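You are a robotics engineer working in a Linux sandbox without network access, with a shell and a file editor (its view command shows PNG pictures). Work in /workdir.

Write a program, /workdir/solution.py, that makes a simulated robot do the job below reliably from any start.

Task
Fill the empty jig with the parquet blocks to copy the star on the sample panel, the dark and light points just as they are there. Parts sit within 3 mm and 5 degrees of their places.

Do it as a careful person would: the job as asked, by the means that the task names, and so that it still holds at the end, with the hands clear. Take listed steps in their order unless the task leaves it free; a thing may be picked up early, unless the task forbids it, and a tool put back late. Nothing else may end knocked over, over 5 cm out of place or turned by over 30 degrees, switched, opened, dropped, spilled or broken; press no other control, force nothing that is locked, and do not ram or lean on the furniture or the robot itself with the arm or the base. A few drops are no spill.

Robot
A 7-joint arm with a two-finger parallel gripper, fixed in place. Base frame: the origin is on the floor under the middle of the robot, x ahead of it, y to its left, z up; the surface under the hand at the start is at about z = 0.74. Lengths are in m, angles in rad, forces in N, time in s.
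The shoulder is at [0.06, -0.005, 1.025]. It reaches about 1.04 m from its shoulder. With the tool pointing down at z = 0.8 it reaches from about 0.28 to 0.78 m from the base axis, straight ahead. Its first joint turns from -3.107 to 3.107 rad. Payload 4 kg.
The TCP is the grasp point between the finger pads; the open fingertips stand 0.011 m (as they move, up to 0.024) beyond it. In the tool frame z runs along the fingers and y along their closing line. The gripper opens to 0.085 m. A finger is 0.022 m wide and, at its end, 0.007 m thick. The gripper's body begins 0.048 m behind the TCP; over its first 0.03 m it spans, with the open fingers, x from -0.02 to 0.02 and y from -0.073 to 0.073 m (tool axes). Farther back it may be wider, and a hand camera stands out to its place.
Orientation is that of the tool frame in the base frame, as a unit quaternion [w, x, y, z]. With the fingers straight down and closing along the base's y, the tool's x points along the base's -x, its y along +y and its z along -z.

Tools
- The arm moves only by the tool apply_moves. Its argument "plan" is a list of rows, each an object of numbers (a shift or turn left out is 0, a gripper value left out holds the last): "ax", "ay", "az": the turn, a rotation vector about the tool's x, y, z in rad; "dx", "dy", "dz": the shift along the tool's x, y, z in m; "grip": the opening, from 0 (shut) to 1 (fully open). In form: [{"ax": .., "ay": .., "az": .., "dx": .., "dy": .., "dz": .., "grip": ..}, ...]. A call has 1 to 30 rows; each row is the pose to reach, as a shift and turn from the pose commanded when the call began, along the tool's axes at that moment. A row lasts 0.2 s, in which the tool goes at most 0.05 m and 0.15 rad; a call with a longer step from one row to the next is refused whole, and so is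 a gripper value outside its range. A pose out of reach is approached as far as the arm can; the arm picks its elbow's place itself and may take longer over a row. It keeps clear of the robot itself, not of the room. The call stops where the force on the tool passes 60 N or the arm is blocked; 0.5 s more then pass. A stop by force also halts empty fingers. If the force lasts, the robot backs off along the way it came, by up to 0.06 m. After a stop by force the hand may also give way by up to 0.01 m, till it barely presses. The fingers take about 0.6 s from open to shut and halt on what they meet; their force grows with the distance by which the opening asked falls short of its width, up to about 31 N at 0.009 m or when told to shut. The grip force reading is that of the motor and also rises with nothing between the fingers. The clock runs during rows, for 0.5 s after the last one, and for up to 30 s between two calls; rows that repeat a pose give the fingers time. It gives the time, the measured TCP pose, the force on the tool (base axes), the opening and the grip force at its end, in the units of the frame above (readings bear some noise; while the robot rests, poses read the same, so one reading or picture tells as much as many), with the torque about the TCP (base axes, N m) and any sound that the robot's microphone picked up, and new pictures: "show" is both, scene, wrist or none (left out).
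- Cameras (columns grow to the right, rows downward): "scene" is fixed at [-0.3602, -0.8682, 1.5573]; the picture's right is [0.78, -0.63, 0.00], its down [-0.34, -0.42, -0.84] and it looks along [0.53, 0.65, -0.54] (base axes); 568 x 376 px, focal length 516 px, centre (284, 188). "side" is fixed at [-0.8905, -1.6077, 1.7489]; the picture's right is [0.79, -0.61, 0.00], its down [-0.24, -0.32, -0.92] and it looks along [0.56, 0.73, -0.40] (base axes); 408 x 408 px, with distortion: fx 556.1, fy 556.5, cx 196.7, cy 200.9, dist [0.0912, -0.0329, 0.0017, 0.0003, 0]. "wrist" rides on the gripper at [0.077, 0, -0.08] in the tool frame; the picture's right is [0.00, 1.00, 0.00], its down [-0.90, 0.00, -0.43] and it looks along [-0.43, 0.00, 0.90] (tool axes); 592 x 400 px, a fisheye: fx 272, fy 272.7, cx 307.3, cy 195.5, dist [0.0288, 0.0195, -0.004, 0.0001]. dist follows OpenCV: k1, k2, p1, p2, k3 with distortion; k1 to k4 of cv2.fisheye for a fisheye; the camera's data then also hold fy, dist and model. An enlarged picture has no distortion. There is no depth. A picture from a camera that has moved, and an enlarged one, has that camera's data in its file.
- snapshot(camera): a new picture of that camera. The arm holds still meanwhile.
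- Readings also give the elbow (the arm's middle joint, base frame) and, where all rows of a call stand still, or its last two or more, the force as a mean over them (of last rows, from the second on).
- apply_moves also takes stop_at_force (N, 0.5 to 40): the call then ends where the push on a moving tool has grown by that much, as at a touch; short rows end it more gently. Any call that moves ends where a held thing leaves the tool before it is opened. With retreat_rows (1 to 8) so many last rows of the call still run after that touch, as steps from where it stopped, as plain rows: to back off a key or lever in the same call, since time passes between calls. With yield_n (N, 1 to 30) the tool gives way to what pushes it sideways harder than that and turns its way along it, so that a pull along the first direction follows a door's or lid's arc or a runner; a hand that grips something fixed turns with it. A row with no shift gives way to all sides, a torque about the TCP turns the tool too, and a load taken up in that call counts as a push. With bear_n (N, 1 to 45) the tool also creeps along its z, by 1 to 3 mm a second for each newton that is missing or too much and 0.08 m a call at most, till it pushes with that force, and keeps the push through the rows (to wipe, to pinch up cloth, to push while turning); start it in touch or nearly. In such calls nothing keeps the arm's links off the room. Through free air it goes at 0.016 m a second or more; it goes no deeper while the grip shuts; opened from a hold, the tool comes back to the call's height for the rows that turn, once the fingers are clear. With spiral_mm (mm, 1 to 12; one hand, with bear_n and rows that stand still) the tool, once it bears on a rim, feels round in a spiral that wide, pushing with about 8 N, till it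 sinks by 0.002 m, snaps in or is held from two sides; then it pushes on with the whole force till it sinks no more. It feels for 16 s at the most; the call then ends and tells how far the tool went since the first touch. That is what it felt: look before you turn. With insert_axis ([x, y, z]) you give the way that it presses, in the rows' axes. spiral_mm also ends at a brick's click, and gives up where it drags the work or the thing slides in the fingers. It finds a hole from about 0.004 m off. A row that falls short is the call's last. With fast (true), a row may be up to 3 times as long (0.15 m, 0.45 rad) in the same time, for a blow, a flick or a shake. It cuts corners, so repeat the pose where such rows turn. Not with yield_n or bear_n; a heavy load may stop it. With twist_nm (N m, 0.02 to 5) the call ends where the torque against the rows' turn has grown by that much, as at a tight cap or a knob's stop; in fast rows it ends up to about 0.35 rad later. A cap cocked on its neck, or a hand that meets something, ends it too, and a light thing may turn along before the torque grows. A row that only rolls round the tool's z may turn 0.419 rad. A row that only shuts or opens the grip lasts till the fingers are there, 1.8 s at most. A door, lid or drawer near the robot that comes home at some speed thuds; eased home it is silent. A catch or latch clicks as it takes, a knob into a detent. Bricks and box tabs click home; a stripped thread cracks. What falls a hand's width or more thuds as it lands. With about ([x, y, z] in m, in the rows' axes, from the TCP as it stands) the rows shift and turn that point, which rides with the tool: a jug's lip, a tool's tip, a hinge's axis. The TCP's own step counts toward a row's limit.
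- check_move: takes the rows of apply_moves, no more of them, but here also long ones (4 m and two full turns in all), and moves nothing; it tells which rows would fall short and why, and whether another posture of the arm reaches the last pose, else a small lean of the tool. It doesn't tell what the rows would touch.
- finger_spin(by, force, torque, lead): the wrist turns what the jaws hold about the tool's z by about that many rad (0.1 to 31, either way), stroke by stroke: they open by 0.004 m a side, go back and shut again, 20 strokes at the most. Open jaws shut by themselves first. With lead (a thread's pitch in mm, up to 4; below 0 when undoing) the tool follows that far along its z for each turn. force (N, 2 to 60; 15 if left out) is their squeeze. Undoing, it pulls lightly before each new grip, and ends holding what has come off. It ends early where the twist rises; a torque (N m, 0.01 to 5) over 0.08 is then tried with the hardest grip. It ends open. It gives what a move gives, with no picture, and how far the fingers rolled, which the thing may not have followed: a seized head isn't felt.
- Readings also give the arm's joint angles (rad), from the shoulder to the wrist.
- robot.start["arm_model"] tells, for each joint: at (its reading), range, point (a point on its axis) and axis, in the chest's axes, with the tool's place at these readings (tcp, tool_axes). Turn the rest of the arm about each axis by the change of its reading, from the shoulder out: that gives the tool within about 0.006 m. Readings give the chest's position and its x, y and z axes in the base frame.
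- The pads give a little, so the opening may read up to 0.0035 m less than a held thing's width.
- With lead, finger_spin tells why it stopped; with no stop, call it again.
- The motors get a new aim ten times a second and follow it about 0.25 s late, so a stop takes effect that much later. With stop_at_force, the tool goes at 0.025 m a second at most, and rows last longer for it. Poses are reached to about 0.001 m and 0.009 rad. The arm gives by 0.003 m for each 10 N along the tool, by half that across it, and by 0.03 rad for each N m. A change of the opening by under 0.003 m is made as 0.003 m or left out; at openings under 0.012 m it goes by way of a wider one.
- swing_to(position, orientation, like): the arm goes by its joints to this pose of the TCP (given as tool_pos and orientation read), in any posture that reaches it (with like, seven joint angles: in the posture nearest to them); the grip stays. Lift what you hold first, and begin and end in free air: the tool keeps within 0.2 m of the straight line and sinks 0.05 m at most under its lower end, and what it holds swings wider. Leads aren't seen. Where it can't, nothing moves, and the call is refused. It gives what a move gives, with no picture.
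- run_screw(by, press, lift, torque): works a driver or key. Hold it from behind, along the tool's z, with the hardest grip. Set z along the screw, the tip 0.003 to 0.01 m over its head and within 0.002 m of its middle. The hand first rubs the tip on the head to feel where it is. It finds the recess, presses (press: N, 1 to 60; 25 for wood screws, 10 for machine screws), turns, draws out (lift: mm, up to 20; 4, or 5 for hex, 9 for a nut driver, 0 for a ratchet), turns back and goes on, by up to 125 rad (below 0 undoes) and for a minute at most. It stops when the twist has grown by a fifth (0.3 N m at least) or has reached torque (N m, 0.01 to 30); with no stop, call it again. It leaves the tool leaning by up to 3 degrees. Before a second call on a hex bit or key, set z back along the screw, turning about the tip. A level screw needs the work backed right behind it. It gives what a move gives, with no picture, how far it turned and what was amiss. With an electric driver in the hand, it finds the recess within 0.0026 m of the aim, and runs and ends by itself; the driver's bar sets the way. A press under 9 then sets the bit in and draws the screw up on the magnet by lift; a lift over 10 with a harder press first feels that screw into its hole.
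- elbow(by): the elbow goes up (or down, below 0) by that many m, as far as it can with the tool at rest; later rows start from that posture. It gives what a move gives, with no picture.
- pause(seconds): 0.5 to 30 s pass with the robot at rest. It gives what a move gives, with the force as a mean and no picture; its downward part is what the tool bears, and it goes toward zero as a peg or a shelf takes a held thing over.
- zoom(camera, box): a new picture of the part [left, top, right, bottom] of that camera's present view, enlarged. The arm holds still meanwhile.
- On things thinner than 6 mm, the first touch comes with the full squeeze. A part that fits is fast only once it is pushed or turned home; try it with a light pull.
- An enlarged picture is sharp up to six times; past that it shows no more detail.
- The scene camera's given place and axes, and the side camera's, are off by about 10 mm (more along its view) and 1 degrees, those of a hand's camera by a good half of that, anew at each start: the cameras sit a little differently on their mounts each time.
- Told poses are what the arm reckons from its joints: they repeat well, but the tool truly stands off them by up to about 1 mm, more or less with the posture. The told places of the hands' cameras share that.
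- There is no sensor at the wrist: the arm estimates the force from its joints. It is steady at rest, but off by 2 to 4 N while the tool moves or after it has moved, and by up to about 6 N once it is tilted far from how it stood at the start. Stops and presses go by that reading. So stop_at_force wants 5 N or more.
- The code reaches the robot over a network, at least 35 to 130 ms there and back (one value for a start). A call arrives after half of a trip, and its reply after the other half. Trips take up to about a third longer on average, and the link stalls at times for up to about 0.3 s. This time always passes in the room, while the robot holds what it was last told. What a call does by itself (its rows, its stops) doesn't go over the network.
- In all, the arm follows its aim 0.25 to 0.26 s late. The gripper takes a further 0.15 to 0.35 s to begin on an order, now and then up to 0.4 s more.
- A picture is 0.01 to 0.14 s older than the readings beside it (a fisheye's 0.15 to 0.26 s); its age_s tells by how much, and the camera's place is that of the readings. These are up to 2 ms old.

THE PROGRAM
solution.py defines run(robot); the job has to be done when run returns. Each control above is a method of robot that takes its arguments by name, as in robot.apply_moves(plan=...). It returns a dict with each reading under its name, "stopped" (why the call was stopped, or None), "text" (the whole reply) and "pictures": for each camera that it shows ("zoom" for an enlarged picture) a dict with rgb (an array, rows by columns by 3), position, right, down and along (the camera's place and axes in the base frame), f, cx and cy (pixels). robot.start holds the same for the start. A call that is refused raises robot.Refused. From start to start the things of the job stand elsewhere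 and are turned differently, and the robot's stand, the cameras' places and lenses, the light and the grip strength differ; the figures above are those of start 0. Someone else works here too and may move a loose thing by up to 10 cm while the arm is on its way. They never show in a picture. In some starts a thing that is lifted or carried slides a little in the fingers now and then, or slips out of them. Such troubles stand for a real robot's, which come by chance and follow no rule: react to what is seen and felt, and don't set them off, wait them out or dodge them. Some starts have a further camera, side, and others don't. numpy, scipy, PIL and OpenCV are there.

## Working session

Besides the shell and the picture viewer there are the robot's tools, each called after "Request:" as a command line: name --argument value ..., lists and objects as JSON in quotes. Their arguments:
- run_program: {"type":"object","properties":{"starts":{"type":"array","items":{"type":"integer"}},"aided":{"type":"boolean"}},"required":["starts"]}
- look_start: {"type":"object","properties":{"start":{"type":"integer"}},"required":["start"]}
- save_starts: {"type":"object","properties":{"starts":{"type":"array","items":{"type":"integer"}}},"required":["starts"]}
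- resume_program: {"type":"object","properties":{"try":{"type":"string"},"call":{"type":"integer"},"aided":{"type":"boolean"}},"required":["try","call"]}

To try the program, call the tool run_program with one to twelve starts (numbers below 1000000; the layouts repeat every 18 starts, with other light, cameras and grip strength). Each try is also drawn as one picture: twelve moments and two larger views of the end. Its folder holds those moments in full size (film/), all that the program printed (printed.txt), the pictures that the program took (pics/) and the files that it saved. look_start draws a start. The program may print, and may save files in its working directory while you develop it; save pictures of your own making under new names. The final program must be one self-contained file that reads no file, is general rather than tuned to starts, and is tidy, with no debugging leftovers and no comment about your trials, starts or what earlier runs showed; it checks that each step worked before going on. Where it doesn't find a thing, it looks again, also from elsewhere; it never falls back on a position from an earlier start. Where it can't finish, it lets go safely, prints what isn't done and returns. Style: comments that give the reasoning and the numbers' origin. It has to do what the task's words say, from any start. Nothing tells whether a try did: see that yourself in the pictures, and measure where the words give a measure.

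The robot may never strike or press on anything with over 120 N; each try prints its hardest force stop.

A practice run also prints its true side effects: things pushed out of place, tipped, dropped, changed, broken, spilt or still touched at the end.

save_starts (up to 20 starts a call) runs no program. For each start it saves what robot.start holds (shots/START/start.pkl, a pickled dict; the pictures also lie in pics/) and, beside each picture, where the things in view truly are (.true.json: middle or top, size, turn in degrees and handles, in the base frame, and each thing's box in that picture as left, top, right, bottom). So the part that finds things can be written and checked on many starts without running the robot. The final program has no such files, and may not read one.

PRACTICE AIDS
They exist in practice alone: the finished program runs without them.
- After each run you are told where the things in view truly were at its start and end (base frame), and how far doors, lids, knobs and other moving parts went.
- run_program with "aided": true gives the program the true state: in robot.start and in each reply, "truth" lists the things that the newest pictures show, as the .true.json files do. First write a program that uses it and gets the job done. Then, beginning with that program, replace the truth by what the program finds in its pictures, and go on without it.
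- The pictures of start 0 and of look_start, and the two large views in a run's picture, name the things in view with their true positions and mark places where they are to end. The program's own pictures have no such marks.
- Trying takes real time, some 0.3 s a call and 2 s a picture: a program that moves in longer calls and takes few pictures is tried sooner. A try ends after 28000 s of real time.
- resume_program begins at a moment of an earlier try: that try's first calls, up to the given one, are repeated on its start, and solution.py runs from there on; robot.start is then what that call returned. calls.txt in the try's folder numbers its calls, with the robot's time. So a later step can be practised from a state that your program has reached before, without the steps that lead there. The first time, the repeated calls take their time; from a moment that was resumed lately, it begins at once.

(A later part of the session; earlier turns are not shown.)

```bash
cd /workdir && cat src/50_arm.py src/60_room.py
```

```text
# ---------------------------------------------------------------- the arm

class Arm:
    """Moves the tool between stances and takes the hand camera's pictures."""

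    def __init__(self, robot):
        self.robot = robot
        start = robot.start
        model = start["arm_model"]
        shoulder, elbow, wrist = (np.array(model["point"][i]) for i in (1, 3, 5))
        self.shoulder = np.array(start["chest position"]) + np.r_[model["point"][0][:2], shoulder[2]]
        self.upper, self.fore = np.linalg.norm(elbow - shoulder), np.linalg.norm(wrist - elbow)
        self.hand = np.linalg.norm(model["tcp"] - wrist)
        self.read(start)
        self.aim = self.pose  # the pose last commanded, from which rows count
        self.lately = self.pose  # where the tool was one row before it came to rest
        self.mount = Pose()  # the hand camera's true pose in its told one
        self.balance = np.ones(3)  # gains that take out its colour cast
        self.lens = View(start["pictures"]["wrist"])
        self.camera = self.pose.inverse() @ self.lens.told

    def read(self, reply):
        w, x, y, z = reply["orientation"]
        self.pose = Pose(reply["tool_pos"], Rotation.from_quat([x, y, z, w]).as_matrix())
        self.width, self.joints = reply["width"], reply["joint angles"]
        self.elbow, self.force = np.array(reply["elbow"]), np.array(reply["force"])
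        self.stopped = reply["stopped"]

    def call(self, control, **arguments):
        try:
            return getattr(self.robot, control)(**arguments)
        except self.robot.Refused as refusal:
            raise Trouble(f"{control} was refused: {refusal}") from refusal

    def bearing(self, point):
        return np.arctan2(point[1] - self.shoulder[1], point[0] - self.shoulder[0])

    def stance_for(self, pose):
        """The stance of a tool pose, with the last joint within half a turn of its middle."""
        return stance_of(pose, self.bearing(pose.p - self.hand * pose.R[:, 2]))

    @property
    def stance(self):
        wrist = self.pose.p - self.hand * self.pose.R[:, 2]
        return stance_of(self.aim, self.bearing(wrist) + self.joints[6])

    def posture(self, stances):
        """Elbow, wrist and whether the joints allow it, for each stance, with the elbow on top."""
        stances, axes = np.atleast_2d(stances), stance_axes(stances)
        fingers = axes[:, :, 2]
        wrist = stances[:, :3] - self.hand * fingers
        span = np.linalg.norm(wrist - self.shoulder, axis=1, keepdims=True)
        out = (wrist - self.shoulder) / span
        across = np.cross(UP, out)
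        across /= np.linalg.norm(across, axis=1, keepdims=True)
        cosine = ((self.upper ** 2 + span ** 2 - self.fore ** 2) / (2 * self.upper * span)).clip(-1, 1)
        elbow = self.shoulder + self.upper * (cosine * out + np.sqrt(1 - cosine ** 2) * np.cross(out, across))
        forearm = (wrist - elbow) / self.fore
        bend = np.arctan2((np.cross(forearm, fingers) * across).sum(1), (forearm * fingers).sum(1))
        roll = np.arctan2((forearm * axes[:, :, 1]).sum(1), (forearm * axes[:, :, 0]).sum(1))
        # The joints' ranges less a reserve; a straight wrist is singular and is kept off too.
        allowed = ((span[:, 0] > 0.262) & (span[:, 0] < self.upper + self.fore - 0.02)
                   & (bend > 0.15) & (bend < 1.9) & (np.abs(roll) < 2.85))
        return elbow, wrist, allowed

    def send(self, poses, width=None, **options):
        """One call, a row for each pose. True if it was not stopped."""
        rows = [dict(zip(("dx", "dy", "dz", "ax", "ay", "az"), map(float, self.aim.step_to(pose)))) for pose in poses]
        if width is not None:
            for row in rows:
                row["grip"] = float(np.clip(width / FULL_OPEN, 0, 1))
        self.read(self.call("apply_moves", plan=rows, **options))
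        reached = np.argmin([np.linalg.norm(pose.p - self.pose.p) for pose in poses])
        self.lately = poses[reached - 1] if reached else self.aim
        # The commanded pose is not told, so it is reckoned; readings scatter half a millimetre
        # round it and only keep the reckoning from drifting, except after a stop.
        miss = poses[-1].step_to(self.pose)
        lost = self.stopped or np.linalg.norm(miss[:3]) > 0.002 or np.linalg.norm(miss[3:]) > 0.02
        self.aim = self.pose if lost else poses[-1].nudged(0.2 * miss)
        return not self.stopped

    def move(self, *stances, width=None, step=0.04, settle=0, **options):
        """Straight lines through the stances, resting `settle` rows at the end. True if not stopped."""
        rows, start = [], self.stance
        for number, stance in enumerate(stances):
            # The arm lags its aim by a row and would cut corners, so it rests at them.
            rows += list(between(start, stance, step, 0.14)) + [stance] * (number < len(stances) - 1)
            start = stance
        rows += [start] * settle
        while rows:
            count = min(len(rows), 21)  # 21 rows turn less than half a turn
            if not self.send([pose_of(row) for row in rows[:count]], width, **options):
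                return False
            rows = rows[count:]
        return True

    def grip(self, width):
        return self.send([self.aim], width)

    def settle(self, goal, point, tolerance, wall=np.zeros(3)):
        """Brings a point of the tool to where the goal stance has it in plan, as the readings tell.

        The joints come to rest up to half a millimetre off their aim, differently each time.
        No correction is made along `wall`, the normal of a wall that the load bears on.
        """
        for _ in range(6):
            miss = pose_of(goal)(point) - self.pose(point)
            miss -= wall * (wall @ miss)
            twist = wrap(pose_of(goal).yaw - self.pose.yaw)
            if np.linalg.norm(miss * (1, 1, 0.3)) < tolerance and abs(twist) < 0.006:
                break
            if not self.move(self.stance + np.r_[0.7 * miss, 0.7 * twist, 0, 0]):
                return False
            tolerance *= 1.1
        return True

    def tidy_posture(self):
        """Puts the elbow on top, where `posture` expects it; it wanders as the hand turns."""
        stance = self.stance
        bearing = self.bearing(self.pose.p)
        if abs(self.joints[0] - bearing) > np.pi / 2 and self.joints[1] < 0 or abs(self.joints[4]) > 2.0:
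            roll = float(np.clip(stance[3] - bearing, -2.2, 2.2))
            pose = pose_of(np.r_[stance[:2], max(stance[2], 1.05), bearing + roll, 0, 0])
            x, y, z, w = Rotation.from_matrix(pose.R).as_quat()
            self.read(self.call("swing_to", position=pose.p.tolist(), orientation=[w, x, y, z],
                                like=[float(bearing), 0.4, 0.0, 1.5, 0.0, 1.3, roll]))
            self.aim = self.pose
        elif np.linalg.norm(self.elbow - self.posture(stance)[0][0]) > 0.09:
            self.read(self.call("elbow", by=0.3))
            self.aim = self.pose

    def view(self, picture):
        """A hand picture taken at rest. Its told place differs from the tool's readings by up
        to a millimetre; moves go by the readings, so the picture is made to go by them too."""
        view = View(picture)
        view.tool = Pose(self.pose.p, view.told.R @ self.camera.R.T)
        view.told = view.tool @ self.camera
        view.pose = view.told @ self.mount
        view.hand = [(box, view.tool) for box in hand_screens(self.width)]
        view.rgb *= self.balance
        return view

    def look(self, points=None):
        """The hand camera's whole picture, or an enlarged one round the points."""
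        if points is None:
            return self.view(self.call("snapshot", camera="wrist")["pictures"]["wrist"])
        pixels = self.lens.project(points, self.pose @ self.camera @ self.mount)
        # Enlarged more than about threefold, the blocks' rounded edges would only look blurred.
        middle, half = (pixels.max(0) + pixels.min(0)) / 2, np.maximum(np.ptp(pixels, axis=0) / 2 + 8, 100)
        low = np.clip(middle - half, (90, 0), self.lens.size - (150, 100))
        high = np.clip(middle + half, low + 60, self.lens.size - (80, 0))
        box = [int(v) for v in (*low, *high)]
        return self.view(self.call("zoom", camera="wrist", box=box)["pictures"]["zoom"])

    def viewpoints(self, target, distance, yaw):
        """Stances that show the target from that far, upright ones near the yaw first."""
        bearing = self.bearing(target)
        turns = wrap(yaw - bearing + np.arange(16) * np.pi / 8)
        outward = np.cross(-UP, heading(bearing))[:2]
        stances = np.array([np.r_[0, 0, 0, bearing + angle, lean * outward]
                            for lean in np.arange(0, 0.9, 0.12) for angle in turns])
        # 0.2 rad inward of the fingers' direction is midway between them and the picture's top.
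        offset = self.camera.p + distance * np.array([-np.sin(0.2), 0, np.cos(0.2)])
        stances[:, :3] = target - stance_axes(stances) @ offset
        cost = np.abs(wrap(stances[:, 3] - yaw)) + 2 * np.linalg.norm(stances[:, 4:], axis=1)
        return stances[np.argsort(cost)]


# ---------------------------------------------------------------- keeping clear

LIFT = 0.05  # from a grasp up to the travelling height: a held block then clears laid ones by 16 mm
TRAVEL_GAP = 0.010  # kept round the hand on its ways


def slab(top):
    return Prism(rectangle(-3, 3, -3, 3), -1.0, top), Pose()


def gaps(points, radii, solids):
    """For each row of balls, the least gap to the solids, which are (prism, pose)."""
    least = np.ones(points.shape[:-1])
    for prism, pose in solids:
        least = np.minimum(least, prism.distance((points - pose.p) @ pose.R))
    return (least - radii).min(-1)


class Room:
    """What stands round the work, and ways for the arm between it."""

    def __init__(self, arm):
        self.arm = arm
        base = Prism([0.06 * heading(k * EIGHTH)[:2] for k in range(8)], -0.3, 0.06)
        self.tall = [(base, Pose(arm.shoulder))]  # the arm's own foot; later walls and easel
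        self.low = []  # the jig and the bench
        self.cover = slab(0.98)  # over all that is not listed as tall; the easel is 0.97 high
        self.jig = self.bounds = self.easel = None

    def furnish(self, jig, sides):
        """Takes in the jig and, for each of its sides, the bench's end and the warmth beyond."""
        self.jig, self.bounds = jig, []
        self.low = [slab(BENCH_Z)] + [(part, jig @ quarter) for part in (JIG_BATTEN, JIG_BRACKET) for quarter in QUARTERS]
        for quarter, (reach, warm) in zip(QUARTERS, sides):
            frame = jig @ quarter
            if frame.inverse()(self.arm.shoulder)[0] > reach:  # the open side, where the robot stands
                self.bounds.append(reach)
            elif warm < -0.03:  # a blue bench adjoins; its boxes and tins begin 0.1 m in
                self.bounds.append(reach + 0.08)
                self.tall.append((Prism(rectangle(reach + 0.10, 2, -2, 2), -0.1, 0.04), frame))
            else:  # a wall
                self.bounds.append(reach)
                self.tall.append((Prism(rectangle(reach - 0.003, 2, -2, 2), -1, 2), frame))

    def add_easel(self, easel):
        self.easel = (EASEL, easel @ EASEL_FRAME)
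        self.tall.append(self.easel)
        self.cover = slab(LAID_Z)

    def inset(self, points):
        """How far points lie within the bench's edges."""
        x, y, _ = np.moveaxis(self.jig.inverse()(points), -1, 0)
        return np.min([bound - along for bound, along in zip(self.bounds, (x, y, -x, -y))], 0)

    def clearance(self, stances, width, solids, held=None):
        """The least gap at each stance, or -1 where the joints do not allow it.

        The fingers are known to a millimetre; the rest of the arm gets a reserve on top.
        """
        stances = np.atleast_2d(stances)
        balls = [finger_balls(width), body_balls(width) + (0, 0, 0, 0.004)]
        if held:
            corners = held.corners
            rim = np.vstack([corners, (corners + np.roll(corners, 1, 0)) / 2])
            balls.append(np.c_[rim, np.zeros(len(rim))])
        balls = np.vstack(balls)
        points = stances[:, None, :3] + balls[:, :3] @ stance_axes(stances).transpose(0, 2, 1)
        elbow, wrist, allowed = self.arm.posture(stances)
        forearm = wrist[:, None] + np.linspace(0.2, 1, 5)[:, None] * (elbow - wrist)[:, None]
        least = np.minimum(gaps(points, balls[:, 3], self.tall + solids),
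                           gaps(forearm, np.linspace(0.06, 0.10, 5), self.tall[1:]))
        return np.where(allowed, least, -1.0)

    def route(self, start, goal, width, held, solids):
        """Stances to pass on a free way to the goal, or None: a shortest path among random ones."""
        solids = [self.cover] + solids
        ends = self.clearance([start, goal], width, solids, held)
        needed = min(TRAVEL_GAP, ends[1] - 0.001)

        def free(a, b):
            gap = self.clearance(between(a, b, 0.012, 0.08), width, solids, held)
            if a is start and ends[0] < needed:  # a tight start may be left, if not for a tighter spot
                return (gap >= np.minimum(np.maximum.accumulate(np.r_[ends[0], gap])[:-1] - 0.001, needed)).all()
            return gap.min() >= needed

        if free(start, goal):
            return [goal]
        random = np.random.default_rng(0)
        vias = start + random.uniform(-0.3, 1.3, (900, 6)).clip(0, 1) * (goal - start)
        vias[:150], vias[150:300] = start, goal
        vias[:, :2] += random.normal(0, 0.09, (900, 2))
        vias[:, 2] += random.exponential(0.05, 900) * (random.random(900) < 0.6)
        usable = self.clearance(vias, width, solids, held) > 1.5 * TRAVEL_GAP
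        if held:  # should the block slip, it is to land on the bench
            usable &= self.inset(vias[:, :3]) > 0.05
        nodes = [start, goal] + list(random.permutation(vias[usable])[:250])
        steps = np.array(nodes)[:, None] - np.array(nodes)
        lengths = 0.04 + np.linalg.norm(steps * (1, 1, 3 if held else 1, 0.1, 0.2, 0.2), axis=2)
        checked = set()
        for _ in range(600):
            before = dijkstra(lengths, indices=0, return_predecessors=True)[1]
            path = [1]
            while path[0] > 0:
                path.insert(0, before[path[0]])
            if path[0] < 0:
                break
            for a, b in zip(path, path[1:]):
                if (a, b) not in checked and not free(nodes[a], nodes[b]):
                    lengths[a, b] = np.inf
                    break
                checked.add((a, b))
            else:
                return [nodes[index] for index in path[1:]]
        return None


Grasp = namedtuple("Grasp", "cost stance width opening upright")


def reach_across(shape, centre, closing):
    """Twice the farthest that a block's outline lies from a grip's centre between the pads."""
    outline = shape.prism.outline
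    rim = np.vstack([np.linspace(a, b, 30) for a, b in zip(outline, np.roll(outline, -1, 0))]) - centre
    return 2 * np.abs(rim[np.abs(rim @ (-closing[1], closing[0])) < 0.013] @ closing).max()


def grasp_options(arm, block, upright):
    """Grasps that the joints allow, best first, each with the gap that it needs round the hand.

    Upright ones hold the block by its top few millimetres, ready for the jig. The others lean
    or sit askew and serve to fetch a block that is out of reach or hemmed in.
    """
    shape, options, yaw_now = block.shape, [], arm.stance[3]
    grips = shape.grips if upright else shape.grips + shape.spare_grips
    skews, pitches, rolls = [(0,)] * 3 if upright else (np.arange(-2, 3) * 0.18, np.arange(-6, 7) * 0.15, np.arange(-2, 3) * 0.1)
    leans = {(pitch, roll): FINGERS_DOWN @ turn((roll, 0, 0)) @ turn((0, pitch, 0)) for pitch in pitches for roll in rolls}
    for (angle, width, centre), side, skew in itertools.product(grips, (0, np.pi), skews):
        yawed = turn(UP * (angle - np.pi / 2 + side + skew))
        span = max(width, reach_across(shape, centre, yawed[:2, 1]))
        for (pitch, roll), lean in leans.items():
            axes = yawed @ lean
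            # A diamond is let go with the fingertips above its neighbours, so it is held shallowest.
            depth = 0.0075 if block.kind in POINTS else 0.009
            if not upright:  # no deeper than leaves the lowest finger corner 4 mm above the bench
                depth = min(0.009 + 0.02 * abs(roll),
                            THICKNESS - 0.004 - 0.011 * abs(np.sin(pitch)) - (span / 2 + 0.015) * abs(roll))
            tip = np.r_[centre + 0.006 * axes[:2, 2], -depth]
            stance = arm.stance_for(block.pose @ Pose(tip - fingertip(width) * axes[:, 2], axes))
            cost = abs(pitch) + 4 * abs(roll) + 2 * abs(skew) + 28 * np.hypot(*centre) + 0.05 * abs(stance[3] - yaw_now)
            options.append(Grasp(cost, stance, width, span + THICKNESS * abs(roll) / 2, upright))
    stances = np.array([option.stance for option in options])
    allowed = arm.posture(stances)[2] & arm.posture(raised(stances, LIFT))[2]
    return sorted(((option._replace(cost=option.cost + extra, opening=min(FULL_OPEN, option.opening + slack)), gap)
                   for option in itertools.compress(options, allowed)
                   for extra, slack, gap in ((0, 0.016, 0.004), (0.3, 0.010, 0.0025), (0.9, 0.006, 0.0015))),
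                  key=lambda option: option[0].cost)


def free_grasps(room, block, upright, others):
    """The grasps for which the open hand finds room, best first."""
    near = [other.solid for other in others if other is not block and np.linalg.norm(other.pose.p - block.pose.p) < 0.2]
    for grasp, gap in grasp_options(room.arm, block, upright):
        way = [raised(grasp.stance, by) for by in (0, 0.006, 0.012, 0.03)]
        if (room.clearance(way, grasp.opening, room.low + near + [block.solid]).min() > gap
                and room.clearance(raised(grasp.stance, LIFT), grasp.opening, [room.cover])[0] > 0.004):
            yield grasp
```

```bash
cd /workdir && sed -n 1,420p src/70_job.py
```

```text
# ---------------------------------------------------------------- the job

# The parts leave 1.2 mm between them if the outer ones touch the frame and the diamonds'
# middles lie 48.6 mm from the centre; no part is then over 1.2 mm from its place.
LAYOUT = star_places(0.0486, INNER)
TOLERANCE = np.array([0.003, np.radians(5)])  # as the task gives it
TOUCH = 6.0  # N: the least push that the force reading tells from its own errors


def fit_block(view, block, axes, spread, screens=()):
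    """Fits a block to a picture, with the spread given along other axes than its own."""
    frame = Pose(block.pose.p, axes)
    inner = frame.inverse() @ block.pose

    def edges_of(eye, pixel):
        return [(inner(a), inner(b)) for a, b in block.shape.edges_seen(inner.inverse()(eye), pixel)]

    frame, quality = fit_edges(view, edges_of, frame, spread, screens)
    return Block(block.kind, frame @ inner), quality


def solids_of(blocks):
    return [block.solid for block in blocks]


class Slot:
    """A place in the jig. Poses are in the jig's frame; `laid` is the block's, once it is in."""

    def __init__(self, kind, place, aim):
        self.kind, self.shape, self.is_point = kind, SHAPES[kind], kind in POINTS
        self.place, self.aim = (pose.at_height(LAID_Z - FRAME_Z) for pose in (place, aim))
        self.laid, self.proud, self.corrections = None, False, 0
        # Toward the battens that an outer part lies against.
        self.outward = np.zeros(3) if self.is_point else np.sign(aim.p.round(3)) * (1, 1, 0)
        top = self.shape.prism.top - UP * THICKNESS / 2
        self.rim = np.vstack([np.linspace(a, b, 6)[1::3] for a, b in zip(top, np.roll(top, -1, 0))
                              if np.linalg.norm(b - a) > 0.01])

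    def take_in(self, pose):
        self.laid, self.proud = Pose.flat(*pose.p[:2], self.place.p[2], pose.yaw), False

    def twist(self, pose):
        return wrap(self.place.yaw - pose.yaw, self.shape.period)

    def error(self, pose):
        """How far a block at that pose is from the place, as a share of the tolerance."""
        return (np.abs([np.hypot(*(pose.p - self.place.p)[:2]), self.twist(pose)]) / TOLERANCE).max()

    def gaps_to(self, others, pose):
        """The gap to the nearest of the other slots' blocks, all round a block at that pose."""
        return gaps(pose(self.rim)[:, None], 0, [(other.shape.prism, other.laid or other.aim) for other in others])


class Job:
    def __init__(self, robot):
        self.robot, self.arm = robot, Arm(robot)
        self.room = Room(self.arm)
        self.slots, self.loose = [], []
        self.held = None  # the block in the hand, with its pose in the tool's frame
        self.squeeze = 0.0  # the opening asked of the fingers to hold it
        self.misses = []  # stances of grasps that went wrong
        self.last_seen = None  # where a block went missing
        self.hunts = 0  # looks for it since then
        self.inspections = 0  # pictures of the jig since a block was last touched
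        self.troubles = 0

    # ------------------------------------------------------------ moving and looking

    def laid_blocks(self, jig=None, but=None):
        return [Block(slot.kind, (jig or self.room.jig) @ slot.laid)
                for slot in self.slots if slot.laid and slot is not but]

    def lose(self, point):
        """Notes that a block was last at that point; it may have hit others since."""
        self.last_seen, self.hunts, self.inspections = point, 0, 0

    def check_hold(self):
        """Empty fingers go on to the opening asked, 12 mm under the block's width."""
        if self.held and self.arm.width < self.squeeze + 0.005:
            block, self.held = self.held, None
            self.lose(self.arm.lately(block.middle))
            raise Trouble(f"a {block.kind} block slipped out of the fingers")

    def move(self, *stances, **options):
        """A move that is to touch nothing and to keep what is held."""
        done = self.arm.move(*stances, **options)
        self.check_hold()
        if not done:
            raise Trouble(f"a move was stopped: {self.arm.stopped}")

    def go(self, goal, width=None):
        """Travels to the goal; the fingers narrow on the way, and widen only there."""
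        arm = self.arm
        arm.tidy_posture()
        narrow = width if width and width < arm.width else None
        high = solids_of(block for block in self.loose if not block.on_bench)
        way = self.room.route(arm.stance, goal, narrow or arm.width, self.held, high)
        if way is None:
            raise Trouble("no free way for the hand")
        self.move(*way, width=narrow, settle=2)
        if width and width > arm.width + 0.002:
            arm.grip(width)

    def look_at(self, target, distance, yaw, points=None):
        """A picture of the target from a free stance as near the yaw as can be."""
        stances = self.arm.viewpoints(target, distance, yaw)
        free = self.room.clearance(stances, FULL_OPEN, [self.room.cover]) > 2 * TRAVEL_GAP
        if not free.any():
            raise Trouble("no stance from which to look")
        self.go(stances[free][0], FULL_OPEN)
        return self.arm.look(points)

    # ------------------------------------------------------------ the survey

    def find_jig(self):
        """The jig's rough pose, from the first pictures or else from looks to either side."""
        arm = self.arm
        views = arm.look(), View(self.robot.start["pictures"]["scene"])
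        found = [find_jig(view, arm.pose.p, 0.5) for view in views]
        for angle in (0.0, 0.5, -0.5, 1.0):
            if max(score for score, _ in found) > 0.15:
                break
            target = (arm.shoulder + 0.45 * heading(angle)) * (1, 1, 0) + UP * BENCH_Z
            found.append(find_jig(self.look_at(target, 0.42, angle), target, 0.4))
        score, jig = max(found, key=lambda match: match[0])
        if score < 0.1:
            raise Trouble("the jig was not found")
        return jig

    def survey(self, turn_by):
        """Measures the camera, the jig, the bench and the easel, and reads the sample."""
        arm = self.arm
        self.room = room = Room(arm)
        jig = self.find_jig()
        bearing = arm.bearing(jig.p)
        yaws = sorted(bearing + wrap(jig.yaw + turn_by + k * np.pi / 2 - bearing) for k in range(4))
        views = [self.look_at(jig.p, 0.38, yaw) for yaw in (yaws if arm.joints[6] < 0 else yaws[::-1])]
        rough = [find_jig(view, jig.p, 0.05)[1] or jig for view in views]
        rough = [Pose.flat(*pose.p, jig.yaw + wrap(pose.yaw - jig.yaw, np.pi / 2)) for pose in rough]
        # The spread covers the search's steps and the lens's told place, worst along its view.
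        arm.mount, jig = calibrate(views, rough, (0.006, 0.006, 0.025, 0.02, 0.02, 0.07))
        floor = np.mean([view.colour_at(jig(JIG_BOX.top * 0.5 - UP * 0.01)) for view in views], 0)
        arm.balance *= floor.mean() / floor  # the jig's floor is a neutral grey
        for view in views:
            view.rgb *= floor.mean() / floor

        easel, points = self.read_sample(views, jig)
        # The star is copied as one sees it who faces the sample: its top is the jig's far side.
        jig = min((jig @ quarter for quarter in QUARTERS), key=lambda pose: abs(wrap(pose.yaw - easel.yaw)))
        room.furnish(jig, find_bench(views, jig))
        room.add_easel(easel)

        # Views from the sides fix the camera's roll, and near ones its distance from the fingers.
        views += self.bench_views(turn_by)
        views += [self.look_at(jig.p, 0.19, jig.yaw + side * np.pi / 2)
                  for side in ((1, -1) if arm.joints[6] > 0 else (-1, 1))]
        arm.mount, room.jig = calibrate(views, [jig] * len(views), (0.006, 0.006, 0.004, 0.01, 0.01, 0.025),
                                        [room.easel])
        self.loose = self.detect(views, Grid(jig.p, 0.6, 0.0025, jig.yaw))
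        kinds = [kind for kind, _ in PATTERN[:8]] + points
        self.slots = [Slot(kind, place, aim) for kind, (_, place), (_, aim) in zip(kinds, PATTERN, LAYOUT)]

    def read_sample(self, views, jig):
        """The easel's pose and the kinds of its star's points."""
        arm = self.arm
        for angle in (None, 0.0, -0.8, 0.8):
            if angle is not None:
                yaw = arm.bearing(jig.p) + angle
                views = [self.look_at(jig.p + 0.12 * heading(yaw), 0.42, yaw + np.pi / 2)]
            easel, quality = max((find_easel(view, jig.p) for view in views), key=lambda fit: fit[1])
            if quality < 0.85:
                continue
            # From over the jig, the star is in plain view beside the fingers.
            yaws = easel.yaw + np.array([1, -1]) * np.pi / 2
            for yaw in sorted(yaws, key=lambda yaw: abs(wrap(yaw - arm.stance[3]))):
                view = self.look_at((jig.p + easel.p) / 2, 0.41, yaw)
                panel, quality = fit_edges(view, star_edges, easel @ PANEL,
                                           (0.006, 0.006, 0.006, 0.04, 0.02, 0.04), spacing=0.003)
                points = read_points(view, panel)
                if quality > 0.85 and points:
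                    return easel, points
        raise Trouble("the sample could not be read")

    def bench_views(self, turn_by):
        """Pictures of the bench on either side of the jig."""
        jig = self.room.jig
        sides = (1, -1) if jig.inverse()(self.arm.pose.p)[1] > 0 else (-1, 1)
        return [self.look_at(jig((x, side * 0.29, 0)), 0.33, jig.yaw + way * side * np.pi / 2 + turn_by)
                for side in sides for x, way in ((-0.04, 1), (0.14, -1))]

    # ------------------------------------------------------------ keeping track of the blocks

    def detect(self, views, grid):
        """The blocks that the views show lying flat on the bench."""
        room = self.room
        things = [room.easel] + solids_of(block for block in self.loose if not block.on_bench)

        def plausible(block):
            return (room.inset(block.middle) > -0.03 and gaps(block.middle[None], 0, things) > 0.008
                    and gaps(block.pose(block.shape.prism.top - UP * 0.01), 0, [(JIG_BOX, room.jig)]) > -0.003)

        return find_blocks(views, grid, [room.easel], plausible)

    def update(self, found):
        """Lists blocks just seen in place of those that they overlap."""
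        self.loose = found + [old for old in self.loose if not old.on_bench
                              or all(np.linalg.norm(old.middle - new.middle) > 0.032 for new in found)]

    def missing(self):
        """The kinds of which fewer blocks are known than the star needs."""
        known = Counter(block.kind for block in self.loose + self.laid_blocks())
        return list(Counter(slot.kind for slot in self.slots) - known)

    def hunt(self):
        """One more look for missing blocks: where one was last, all over the bench, or in the jig."""
        jig, (rounds, stage) = self.room.jig, divmod(self.hunts, 3)
        turn_by = 0.7 * (rounds + 1)
        self.hunts += 1
        if stage == 1:
            views = self.bench_views(turn_by) + [self.look_at(jig((-0.1, 0, 0)), 0.33, jig.yaw + turn_by)]
            self.update(self.detect(views, Grid(jig.p, 0.6, 0.0025, jig.yaw)))
        elif stage == 2:
            self.look_round(jig.p, turn_by)
        elif self.last_seen is not None:
            self.look_round(self.last_seen, 0.7 * rounds)

    def look_round(self, point, turn_by):
        """Looks from three sides for missing blocks near a point, however they have come to lie."""
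        arm, jig, near = self.arm, self.room.jig, np.r_[point[:2], FRAME_Z]
        yaw, way = arm.stance[3] + turn_by, -np.sign(arm.joints[6])
        views = [self.look_at(near, 0.26, yaw + way * angle) for angle in (0, 1.6, 3.1)]
        self.update(self.detect(views, Grid(near, 0.16, 0.002)))
        for kind in self.missing():
            known = solids_of(self.loose + self.laid_blocks()) + self.room.low[1:] + [(JIG_FLOOR, jig)]
            block, merit = find_stray(views, kind, near, 0.12, known)
            if merit < 0.7:
                continue
            if not block.on_edge:
                block = self.measure_stray(self.look_at(block.middle, 0.2, arm.stance[3], block.corners), block) or block
            # One that fell into a place of its kind needs sliding at most.
            pose = jig.inverse() @ block.pose
            homes = [slot for slot in self.slots if slot.kind == kind and not slot.laid and slot.error(pose) < 2.5]
            if homes and block.corners[:, 2].max() < LAID_Z + 0.004:
                homes[0].take_in(pose)
            else:
                self.loose.append(block)

    def measure_stray(self, view, block):
        """A block that may lie aslant, as a near picture has it, or None."""
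        screens = solids_of(other for other in self.loose + self.laid_blocks() if other is not block)
        seen, quality = fit_block(view, block, np.eye(3), (0.004, 0.004, 0.003, 0.15, 0.15, 0.08),
                                  screens + self.room.low[1:])
        for level in BENCH_Z, FLOOR_Z, FRAME_Z, LAID_Z:
            if seen.pose.tilt < 0.05 and abs(seen.pose.p[2] - THICKNESS - level) < 0.003:
                seen.pose = Pose.flat(*seen.pose.p[:2], level + THICKNESS, seen.pose.yaw)
        return seen if quality > 0.5 else None

    def look_again(self, block):
        """Brings the list up to date round a block; gives it as it lies now, or None."""
        if block.on_bench:
            found = self.detect([self.arm.look()], Grid(block.pose.p, 0.16, 0.002))
        else:
            found = list(filter(None, [self.measure_stray(self.arm.look(block.corners), block)]))
        self.loose.remove(block)
        self.update(found)
        for seen in found:
            if seen.kind == block.kind and np.linalg.norm(seen.middle - block.middle) < 0.02:
                return seen
        self.lose(block.middle)
        return None

    # ------------------------------------------------------------ taking a block

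    def placings(self, slot, in_hand):
        """The turns of the slot's aim in which the hand can lay a block so held, best first."""
        options = []
        for angle in np.arange(0, 6, slot.shape.period):
            stance = self.arm.stance_for(self.room.jig @ slot.aim @ Pose.flat(0, 0, 0, angle) @ in_hand.inverse())
            if self.room.clearance([stance, raised(stance, 0.04)], FULL_OPEN, []).min() > TRAVEL_GAP:
                # From outside, the camera has the nearest batten of the frame right below it.
                options.append((-heading(stance[3]) @ self.room.jig.R @ slot.aim.p, angle))
        return [angle for _, angle in sorted(options)]

    def best_grasp(self, block, slots, upright):
        """A free grasp that has not failed before and, if it is upright, a slot that it suits."""
        slots = sorted((slot for slot in slots if slot.kind == block.kind),
                       key=lambda slot: np.linalg.norm(self.room.jig(slot.aim.p) - block.pose.p))
        for grasp in free_grasps(self.room, block, upright, self.loose + self.laid_blocks()):
            if any(np.abs((grasp.stance - miss) * (1, 1, 1, 0.1, 0.1, 0.1)).max() < 0.01 for miss in self.misses):
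                continue
            in_hand = pose_of(grasp.stance).inverse() @ block.pose
            slot = next((slot for slot in slots if self.placings(slot, in_hand)), None) if upright else None
            if slot or not upright:
                return block, grasp, slot
        return None

    def choose(self, blocks, slots):
        """The next block, grasp and slot: one to lay, one to fetch, else one that is in the way."""
        blocks = sorted((block for block in blocks if not block.on_edge),
                        key=lambda block: np.linalg.norm(block.pose.p - self.arm.pose.p))
        crowding = [other for block in blocks if block.on_bench for other in self.loose
                    if 0 < np.linalg.norm(other.pose.p - block.pose.p) < 0.11]
        choices = (self.best_grasp(block, slots, upright)
                   for group, upright in ((blocks, True), (blocks, False), (crowding, False)) for block in group)
        return next(filter(None, choices), None)

    def approach(self, block, grasp, slots):
        """Brings the open hand over the block. Gives the choice anew if a picture from there confirms it."""
        self.misses.append(grasp.stance)  # unless the hand gets there
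        self.go(raised(grasp.stance, LIFT), grasp.opening)
        self.misses.pop()
        block = self.look_again(block)
        choice = block and (grasp.upright and self.best_grasp(block, slots, True)
                            or self.best_grasp(block, slots, False))
        if choice:
            way = raised(choice[1].stance, LIFT) - self.arm.stance
            if np.linalg.norm(way[:3]) < 0.03 and np.linalg.norm(way[3:]) < 0.45:
                return choice
        return None

    def take(self, block, grasp):
        """Closes the fingers on the block and lifts it."""
        arm = self.arm
        above, near = raised(grasp.stance, LIFT), raised(grasp.stance, 0.024)
        if abs(grasp.opening - arm.width) > 0.003:
            arm.grip(grasp.opening)
        self.move(above, near, settle=1)
        arm.settle(near, (0, 0, fingertip(grasp.width)), 0.0008)
        self.squeeze, self.inspections = max(0.0, grasp.width - 0.012), 0
        reached = arm.move(grasp.stance, step=0.005, settle=1, stop_at_force=TOUCH + 2 * (not grasp.upright))
        if reached:
            arm.grip(self.squeeze)
        if not reached or not -0.005 < arm.width - grasp.width < (0.003 if grasp.upright else 0.016):
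            self.misses.append(grasp.stance)
            if reached:
                arm.grip(grasp.opening)
            raise Trouble(f"the fingers did not close on the {block.kind} block")
        self.loose.remove(block)
        self.held = Block(block.kind, arm.pose.inverse() @ block.pose)
        self.move(above, step=0.02)

    def release(self):
        """Lets go. Gives the block as it last was in the hand."""
        arm = self.arm
        self.check_hold()
        block, width, self.held = Block(self.held.kind, arm.pose @ self.held.pose), arm.width, None
        # Opened wide at once, the block would follow one pad; from a hair's gap it drops straight.
        arm.send([arm.aim] * 3, width + 0.002)
        arm.grip(width + 0.009)
        return block

    def rise(self):
        self.move(raised(self.arm.stance, LIFT), step=0.02)

    def park(self):
        """Sets the held block down on a free spot where the upright hand can take it."""
        arm, room, held = self.arm, self.room, self.held
        spots = Grid(room.jig.p, 0.45, 0.02, room.jig.yaw).at(BENCH_Z + 0.011).reshape(-1, 3)
        things = solids_of(self.loose) + [(JIG_BOX, room.jig)]
        space = np.min([gaps(spots[:, None], 0, things), gaps(spots[:, None] + UP * [[0], [0.1]], 0.06, room.tall),
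                        room.inset(spots)], 0)
        radius = np.linalg.norm((spots - arm.shoulder)[:, :2], axis=1)
        cost = np.linalg.norm(spots - arm.pose.p, axis=1) + 8 * (0.075 - space).clip(0)
        cost[(space < 0.052) | (radius < 0.32) | (radius > 0.66)] = np.inf
        yaw_now = (arm.pose @ held.pose).yaw
        for spot in spots[np.argsort(cost)[:np.isfinite(cost).sum()]]:
            for angle in sorted(np.arange(-7, 8) * 0.4, key=abs):
                block = Block(held.kind, Pose.flat(*spot[:2], BENCH_Z + THICKNESS, yaw_now + angle))
                stance = raised(arm.stance_for(block.pose @ held.pose.inverse()), 0.001)
                if (room.clearance(stance, arm.width + 0.012, things)[0] > 0.005
                        and room.clearance(raised(stance, LIFT), arm.width, [room.cover], held)[0] > 0.008):
                    self.go(raised(stance, LIFT))
                    self.move(raised(stance, 0.018))
                    arm.move(stance, step=0.005, settle=1, stop_at_force=TOUCH + 2)
                    self.release()
                    self.loose.append(block)
                    self.rise()
                    return
        raise Trouble("no free spot on the bench")

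    # ------------------------------------------------------------ laying it

    def measure_held(self, screens=()):
        """Measures anew how the block sits in the hand. False if it cannot be made out."""
        view = self.arm.look(self.arm.pose(self.held.corners))
        block = Block(self.held.kind, view.tool @ self.held.pose)
        # Between the pads it can slide and pitch, but hardly move otherwise.
        for slide, pitch, enough in ((0.003, 0.05, 0.8), (0.012, 0.35, 0.7)):
            seen, quality = fit_block(view, block, view.tool.R, (slide, 0.002, slide, 0.03, pitch, 0.04), screens)
            if quality > enough:
                if np.linalg.norm(block.pose.step_to(seen.pose)[3:5]) < 0.02:  # within the fit's own scatter
                    level = Block(block.kind, Pose(seen.pose.p, block.pose.R))
                    seen = fit_block(view, level, view.tool.R, (0.001, 0.001, 0.002, 0, 0, 0.04), screens)[0]
                self.held = Block(block.kind, view.tool.inverse() @ seen.pose)
                return True
        return False

    def measure_jig(self, view):
        """The jig as a picture has it. This takes out the error of the arm's readings at that stance."""
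        blocks = self.laid_blocks() + self.loose
        if self.held:
            blocks.append(Block(self.held.kind, view.tool @ self.held.pose))
        screens = solids_of(block for block in blocks if np.linalg.norm(block.pose.p - self.room.jig.p) < 0.2)
        jig, quality = fit_edges(view, jig_edges, self.room.jig, (0.003, 0.003, 0.002, 0.005, 0.005, 0.012),
                                 screens, 0.002)
        if quality < 0.5:
            raise Trouble("the jig's frame could not be made out")
        return jig

    def best_fit(self, slot):
        """Where a block is to go: an outer one against the frame, a diamond midway between its neighbours."""
        if not slot.is_point:
            return slot.aim
        others = [other for other in self.slots if other is not slot]

        def pinches(x):
            gap = slot.gaps_to(others, slot.aim @ Pose.flat(x[0], x[1], 0, x[2]))
            return np.r_[(0.002 - gap).clip(0), 0.3 * x * (1, 1, 0.03)] * 1e3

        x = least_squares(pinches, np.zeros(3), x_scale=(1e-3, 1e-3, 0.03)).x
```

```bash
cd /workdir && sed -n 421,900p src/70_job.py
```

```text
        return slot.aim @ Pose.flat(x[0], x[1], 0, x[2])

    def holding_at(self, place, above=0.0):
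        """The stance that has the held block so far above a place."""
        return self.arm.stance_for(place.shifted(UP * above) @ self.held.pose.inverse())

    def height_to_let_go(self, place):
        """How far above its place the block is when the fingers just clear the frame or the other blocks."""
        balls = finger_balls(self.arm.width)
        lowest = (pose_of(self.holding_at(place))(balls[:, :3])[:, 2] - balls[:, 3]).min()
        level = place.p[2] - (0 if self.held.kind in POINTS else LAID_Z - FRAME_Z)
        return max(0.0, level + 0.0012 - lowest)

    def insert(self, slot, aim):
        """One try at lowering the held block into its place. True if it went in, False if it met
        something and was drawn out again, None if it sits too badly in the hand."""
        arm = self.arm
        entry = aim.shifted(-0.0015 * slot.outward)  # outer parts come in wide of the frame
        self.go(self.holding_at(self.room.jig @ entry, THICKNESS + 0.013))
        jig = self.measure_jig(arm.look())
        if not self.measure_held() or self.held.pose.tilt > 0.12:
            return None
        height, middle = self.height_to_let_go(jig @ entry), self.held.middle
        if height > 0.014:
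            return None
        over = self.holding_at(jig @ entry, THICKNESS + 0.002)
        self.move(over, step=0.01, settle=1)
        arm.settle(over, middle, 0.0003 if slot.is_point else 0.0006)
        lag = (arm.stance - over) * (1, 1, 0, 1, 0, 0)
        went_in = arm.move(self.holding_at(jig @ entry, max(height, 0.001)) + lag,
                           step=0.004, settle=1, stop_at_force=TOUCH)
        self.check_hold()
        if went_in and slot.is_point:
            # A tip that catches on a neighbour tilts the block in the fingers with little force.
            went_in = (self.measure_held(solids_of(self.laid_blocks(jig)))
                       and (arm.pose @ self.held.pose)(slot.shape.prism.foot)[:, 2].max() < (jig @ aim).p[2] - 0.005)
        elif went_in:
            # Half a millimetre too far makes sure of touching the frame and the floor.
            home = self.holding_at(jig @ aim.shifted(0.0005 * slot.outward), max(height, 0.001))
            self.move(home + lag, settle=1)
            if slot.kind == "triangle":
                arm.settle(home, middle, 0.0003, wall=jig.R @ slot.outward)
            if height < 0.001:
                self.move(raised(arm.stance, -0.0015))
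        if not went_in:
            self.move(raised(over, 0.011), step=0.01)
            return False
        slot.take_in(jig.inverse() @ self.release().pose)
        self.rise()
        return True

    def lay(self, slot):
        """Lays the held block in the slot; if that does not work, it is still held."""
        for _ in range(3):
            angles = self.placings(slot, self.held.pose)
            if not angles or self.insert(slot, self.best_fit(slot) @ Pose.flat(0, 0, 0, angles[0])) is not False:
                return

    def fetch(self, blocks, slots):
        """Takes one of the blocks, and lays it if the grasp suits a slot."""
        choice = self.choose(blocks, slots)
        if not choice:
            self.rake(blocks[0])
            return
        choice = self.approach(*choice[:2], slots)
        if choice:
            block, grasp, slot = choice
            self.take(block, grasp)
            if slot:
                self.lay(slot)

    # ------------------------------------------------------------ checking and correcting

    def inspect(self):
        """Measures the laid blocks in an enlarged picture; a second one is taken from the other side."""
        jig, again = self.room.jig, self.inspections > 0
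        yaw = jig.yaw + np.pi / 2 * round((self.arm.stance[3] - jig.yaw) / (np.pi / 2)) + np.pi * again
        eye_before = jig.inverse()((self.arm.pose @ self.arm.camera @ self.arm.mount).p)
        view = self.look_at(jig.p, 0.27, yaw, jig(JIG_BOX.top * 1.05))
        eye, jig = jig.inverse()(view.pose.p), self.measure_jig(view)
        frame = lightness(view.colour_at(jig(JIG_BOX.top * 0.93)))
        self.inspections += 1
        for slot in [slot for slot in self.slots if slot.laid]:
            screens, before = solids_of(self.laid_blocks(jig, but=slot)), slot.laid
            pose, quality = fit_edges(view, slot.shape.edges_seen, jig @ before, (0.002, 0.002, 0, 0, 0, 0.04), screens)
            if quality < 0.75:
                wide, better = fit_edges(view, slot.shape.edges_seen, jig @ before, (0.008, 0.008, 0, 0, 0, 0.2))
                pose, quality = (wide, better) if better > quality + 0.1 else (pose, quality)
            # Neighbours outline an empty place as well; its floor is grey and darker than maple.
            pale = lightness(view.colour_at(pose(slot.shape.prism.top * 0.4))) > frame
            if quality < 0.4 or kind_by_colour(view, Block(slot.kind, pose)) != slot.kind or (
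                    slot.kind == "light" and not pale):
                slot.laid = None
                self.lose(pose.p)
                continue
            slot.take_in(jig.inverse() @ pose)
            if again:
                # A top that stands too high seems to move against the camera.
                base = (eye_before - eye)[:2]
                slot.height = eye[2] * ((slot.laid.p - before.p)[:2] @ base) / max(base @ base, 0.06 ** 2)
                slot.proud = slot.height > 0.0025
                slot.laid = slot.laid.shifted((before.p - slot.laid.p) / 2)

    def worst_laid(self):
        """A laid block that is near the tolerance, stands proud or narrows an empty place too much."""
        laid = [slot for slot in self.slots if slot.laid and slot.corrections < 5]
        for slot in laid:
            if slot.error(slot.laid) > 0.7 or slot.proud:
                return slot
        for hole in self.slots:
            others = [other for other in self.slots if other is not hole]
            if laid and not hole.laid and hole.gaps_to(others, self.best_fit(hole)).min() < 0.0002:
                nearest = min(laid, key=lambda slot: hole.gaps_to([slot], hole.aim).min())
                if hole.gaps_to([nearest], hole.aim).min() < 0.0004:
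                    return nearest
        return None

    def correct(self, slot):
        """Slides a laid block home; one that is turned is taken out again if the fingers find room."""
        slot.corrections += 1
        jig, laid, shift = self.room.jig, slot.laid, self.best_fit(slot).p - slot.laid.p
        block = Block(slot.kind, jig @ laid)
        if abs(slot.twist(laid)) > 0.05:
            slot.laid = None
            if self.best_grasp(block, [], False):
                self.loose.append(block)
                return
            slot.laid = laid
        # The arm gives by about half a millimetre before the block starts to slide.
        shift *= 1 + 0.0005 / max(np.linalg.norm(shift), 0.001)
        self.drag(block.pose(np.r_[slot.rim[:, :2].mean(0), 0]), jig.R @ shift, slot.twist(laid), 0.0015)
        slot.laid = laid.shifted(0.7 * shift)

    def rake(self, block):
        """Tips over or shifts a block that cannot be grasped as it lies."""
        corners = block.corners
        if block.on_edge:
            top = corners[corners[:, 2] > corners[:, 2].max() - 0.004].mean(0)
            ways = np.outer((1, -1), block.pose.R[:, 2] * (1, 1, 0))
        else:
            top, ways = block.pose.p, np.array([heading(k * EIGHTH + self.troubles) for k in range(8)])
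        things = self.room.tall + solids_of(other for other in self.loose + self.laid_blocks() if other is not block)
        ends = block.middle + 0.03 * ways
        way = ways[np.minimum(gaps(ends[:, None], 0, things), self.room.inset(ends)).argmax()]
        self.troubles += 1
        self.drag(top, 0.025 * way, 0.0, 0.003)
        self.loose.remove(block)
        self.lose(block.middle)

    def drag(self, point, shift, twist, depth):
        """Presses the shut fingertips so deep on a point of a block's top and draws them along."""
        arm, self.inspections = self.arm, 0
        tip = Pose(point + UP * fingertip(0))
        stances = np.array([arm.stance_for(tip @ Pose(R=turn(UP * (arm.stance[3] + angle)) @ FINGERS_DOWN))
                            for angle in sorted(np.arange(-7, 8) * 0.4, key=abs)])
        stroke = np.r_[shift, twist, 0, 0]
        free = np.minimum(*(self.room.clearance(at, 0.0, []) for at in (stances, stances + stroke))) > TRAVEL_GAP
        if not free.any():
            raise Trouble("a block can be neither grasped nor pushed")
        stance = stances[free][0]
        self.go(raised(stance, LIFT), 0.001)
        self.move(raised(stance, 0.02), step=0.015)
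        arm.move(raised(stance, -depth), step=0.004, settle=1, stop_at_force=2 * TOUCH)
        arm.move(arm.stance + stroke, step=0.003, settle=1, stop_at_force=2 * TOUCH)
        self.rise()

    # ------------------------------------------------------------ the whole

    def step(self):
        """Does the next thing that is due. False once nothing is."""
        at_hand = {block.kind for block in self.loose}
        empty = [slot for slot in self.slots if not slot.laid and slot.kind in at_hand]
        # The outer parts go first: the frame steadies them, and they steady the points.
        slots = [slot for slot in empty if not slot.is_point] or empty
        strays = [block for block in self.loose if not block.on_bench]
        if not self.slots:
            self.survey(0.3 * self.troubles)
        elif self.held:
            self.park()
        elif self.missing() and self.hunts < 6:
            self.hunt()
        elif strays:
            self.fetch(strays, slots)
        elif not self.inspections and self.laid_blocks():
            self.inspect()
        elif worst := self.worst_laid():
            self.correct(worst)
        elif slots:
            self.fetch([block for block in self.loose if any(slot.kind == block.kind for slot in slots)], slots)
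        elif self.inspections == 1:
            self.inspect()
        else:
            return False
        return True

    def work(self):
        """Steps on till all is done. What goes wrong is left by rising, and the next step looks anew."""
        for _ in range(250):  # 34 steps do when nothing goes wrong
            try:
                self.check_hold()
                if not self.step():
                    return
            except Trouble as trouble:
                self.troubles += 1
                if self.troubles > 25:
                    raise
                print(f"Setback: {trouble}.")
                self.arm.move(at_height(self.arm.stance, max(self.arm.stance[2], LAID_Z + 0.065)), step=0.02)

    def faults(self):
        if not self.slots:
            return ["no block is laid"]
        return [f"a {slot.kind} block is " + ("off its place" if slot.laid else "not laid")
                for slot in self.slots if not slot.laid or slot.proud or slot.error(slot.laid) > 1]


def run(robot):
    job = Job(robot)
    job.work()
    print(job.faults())
```

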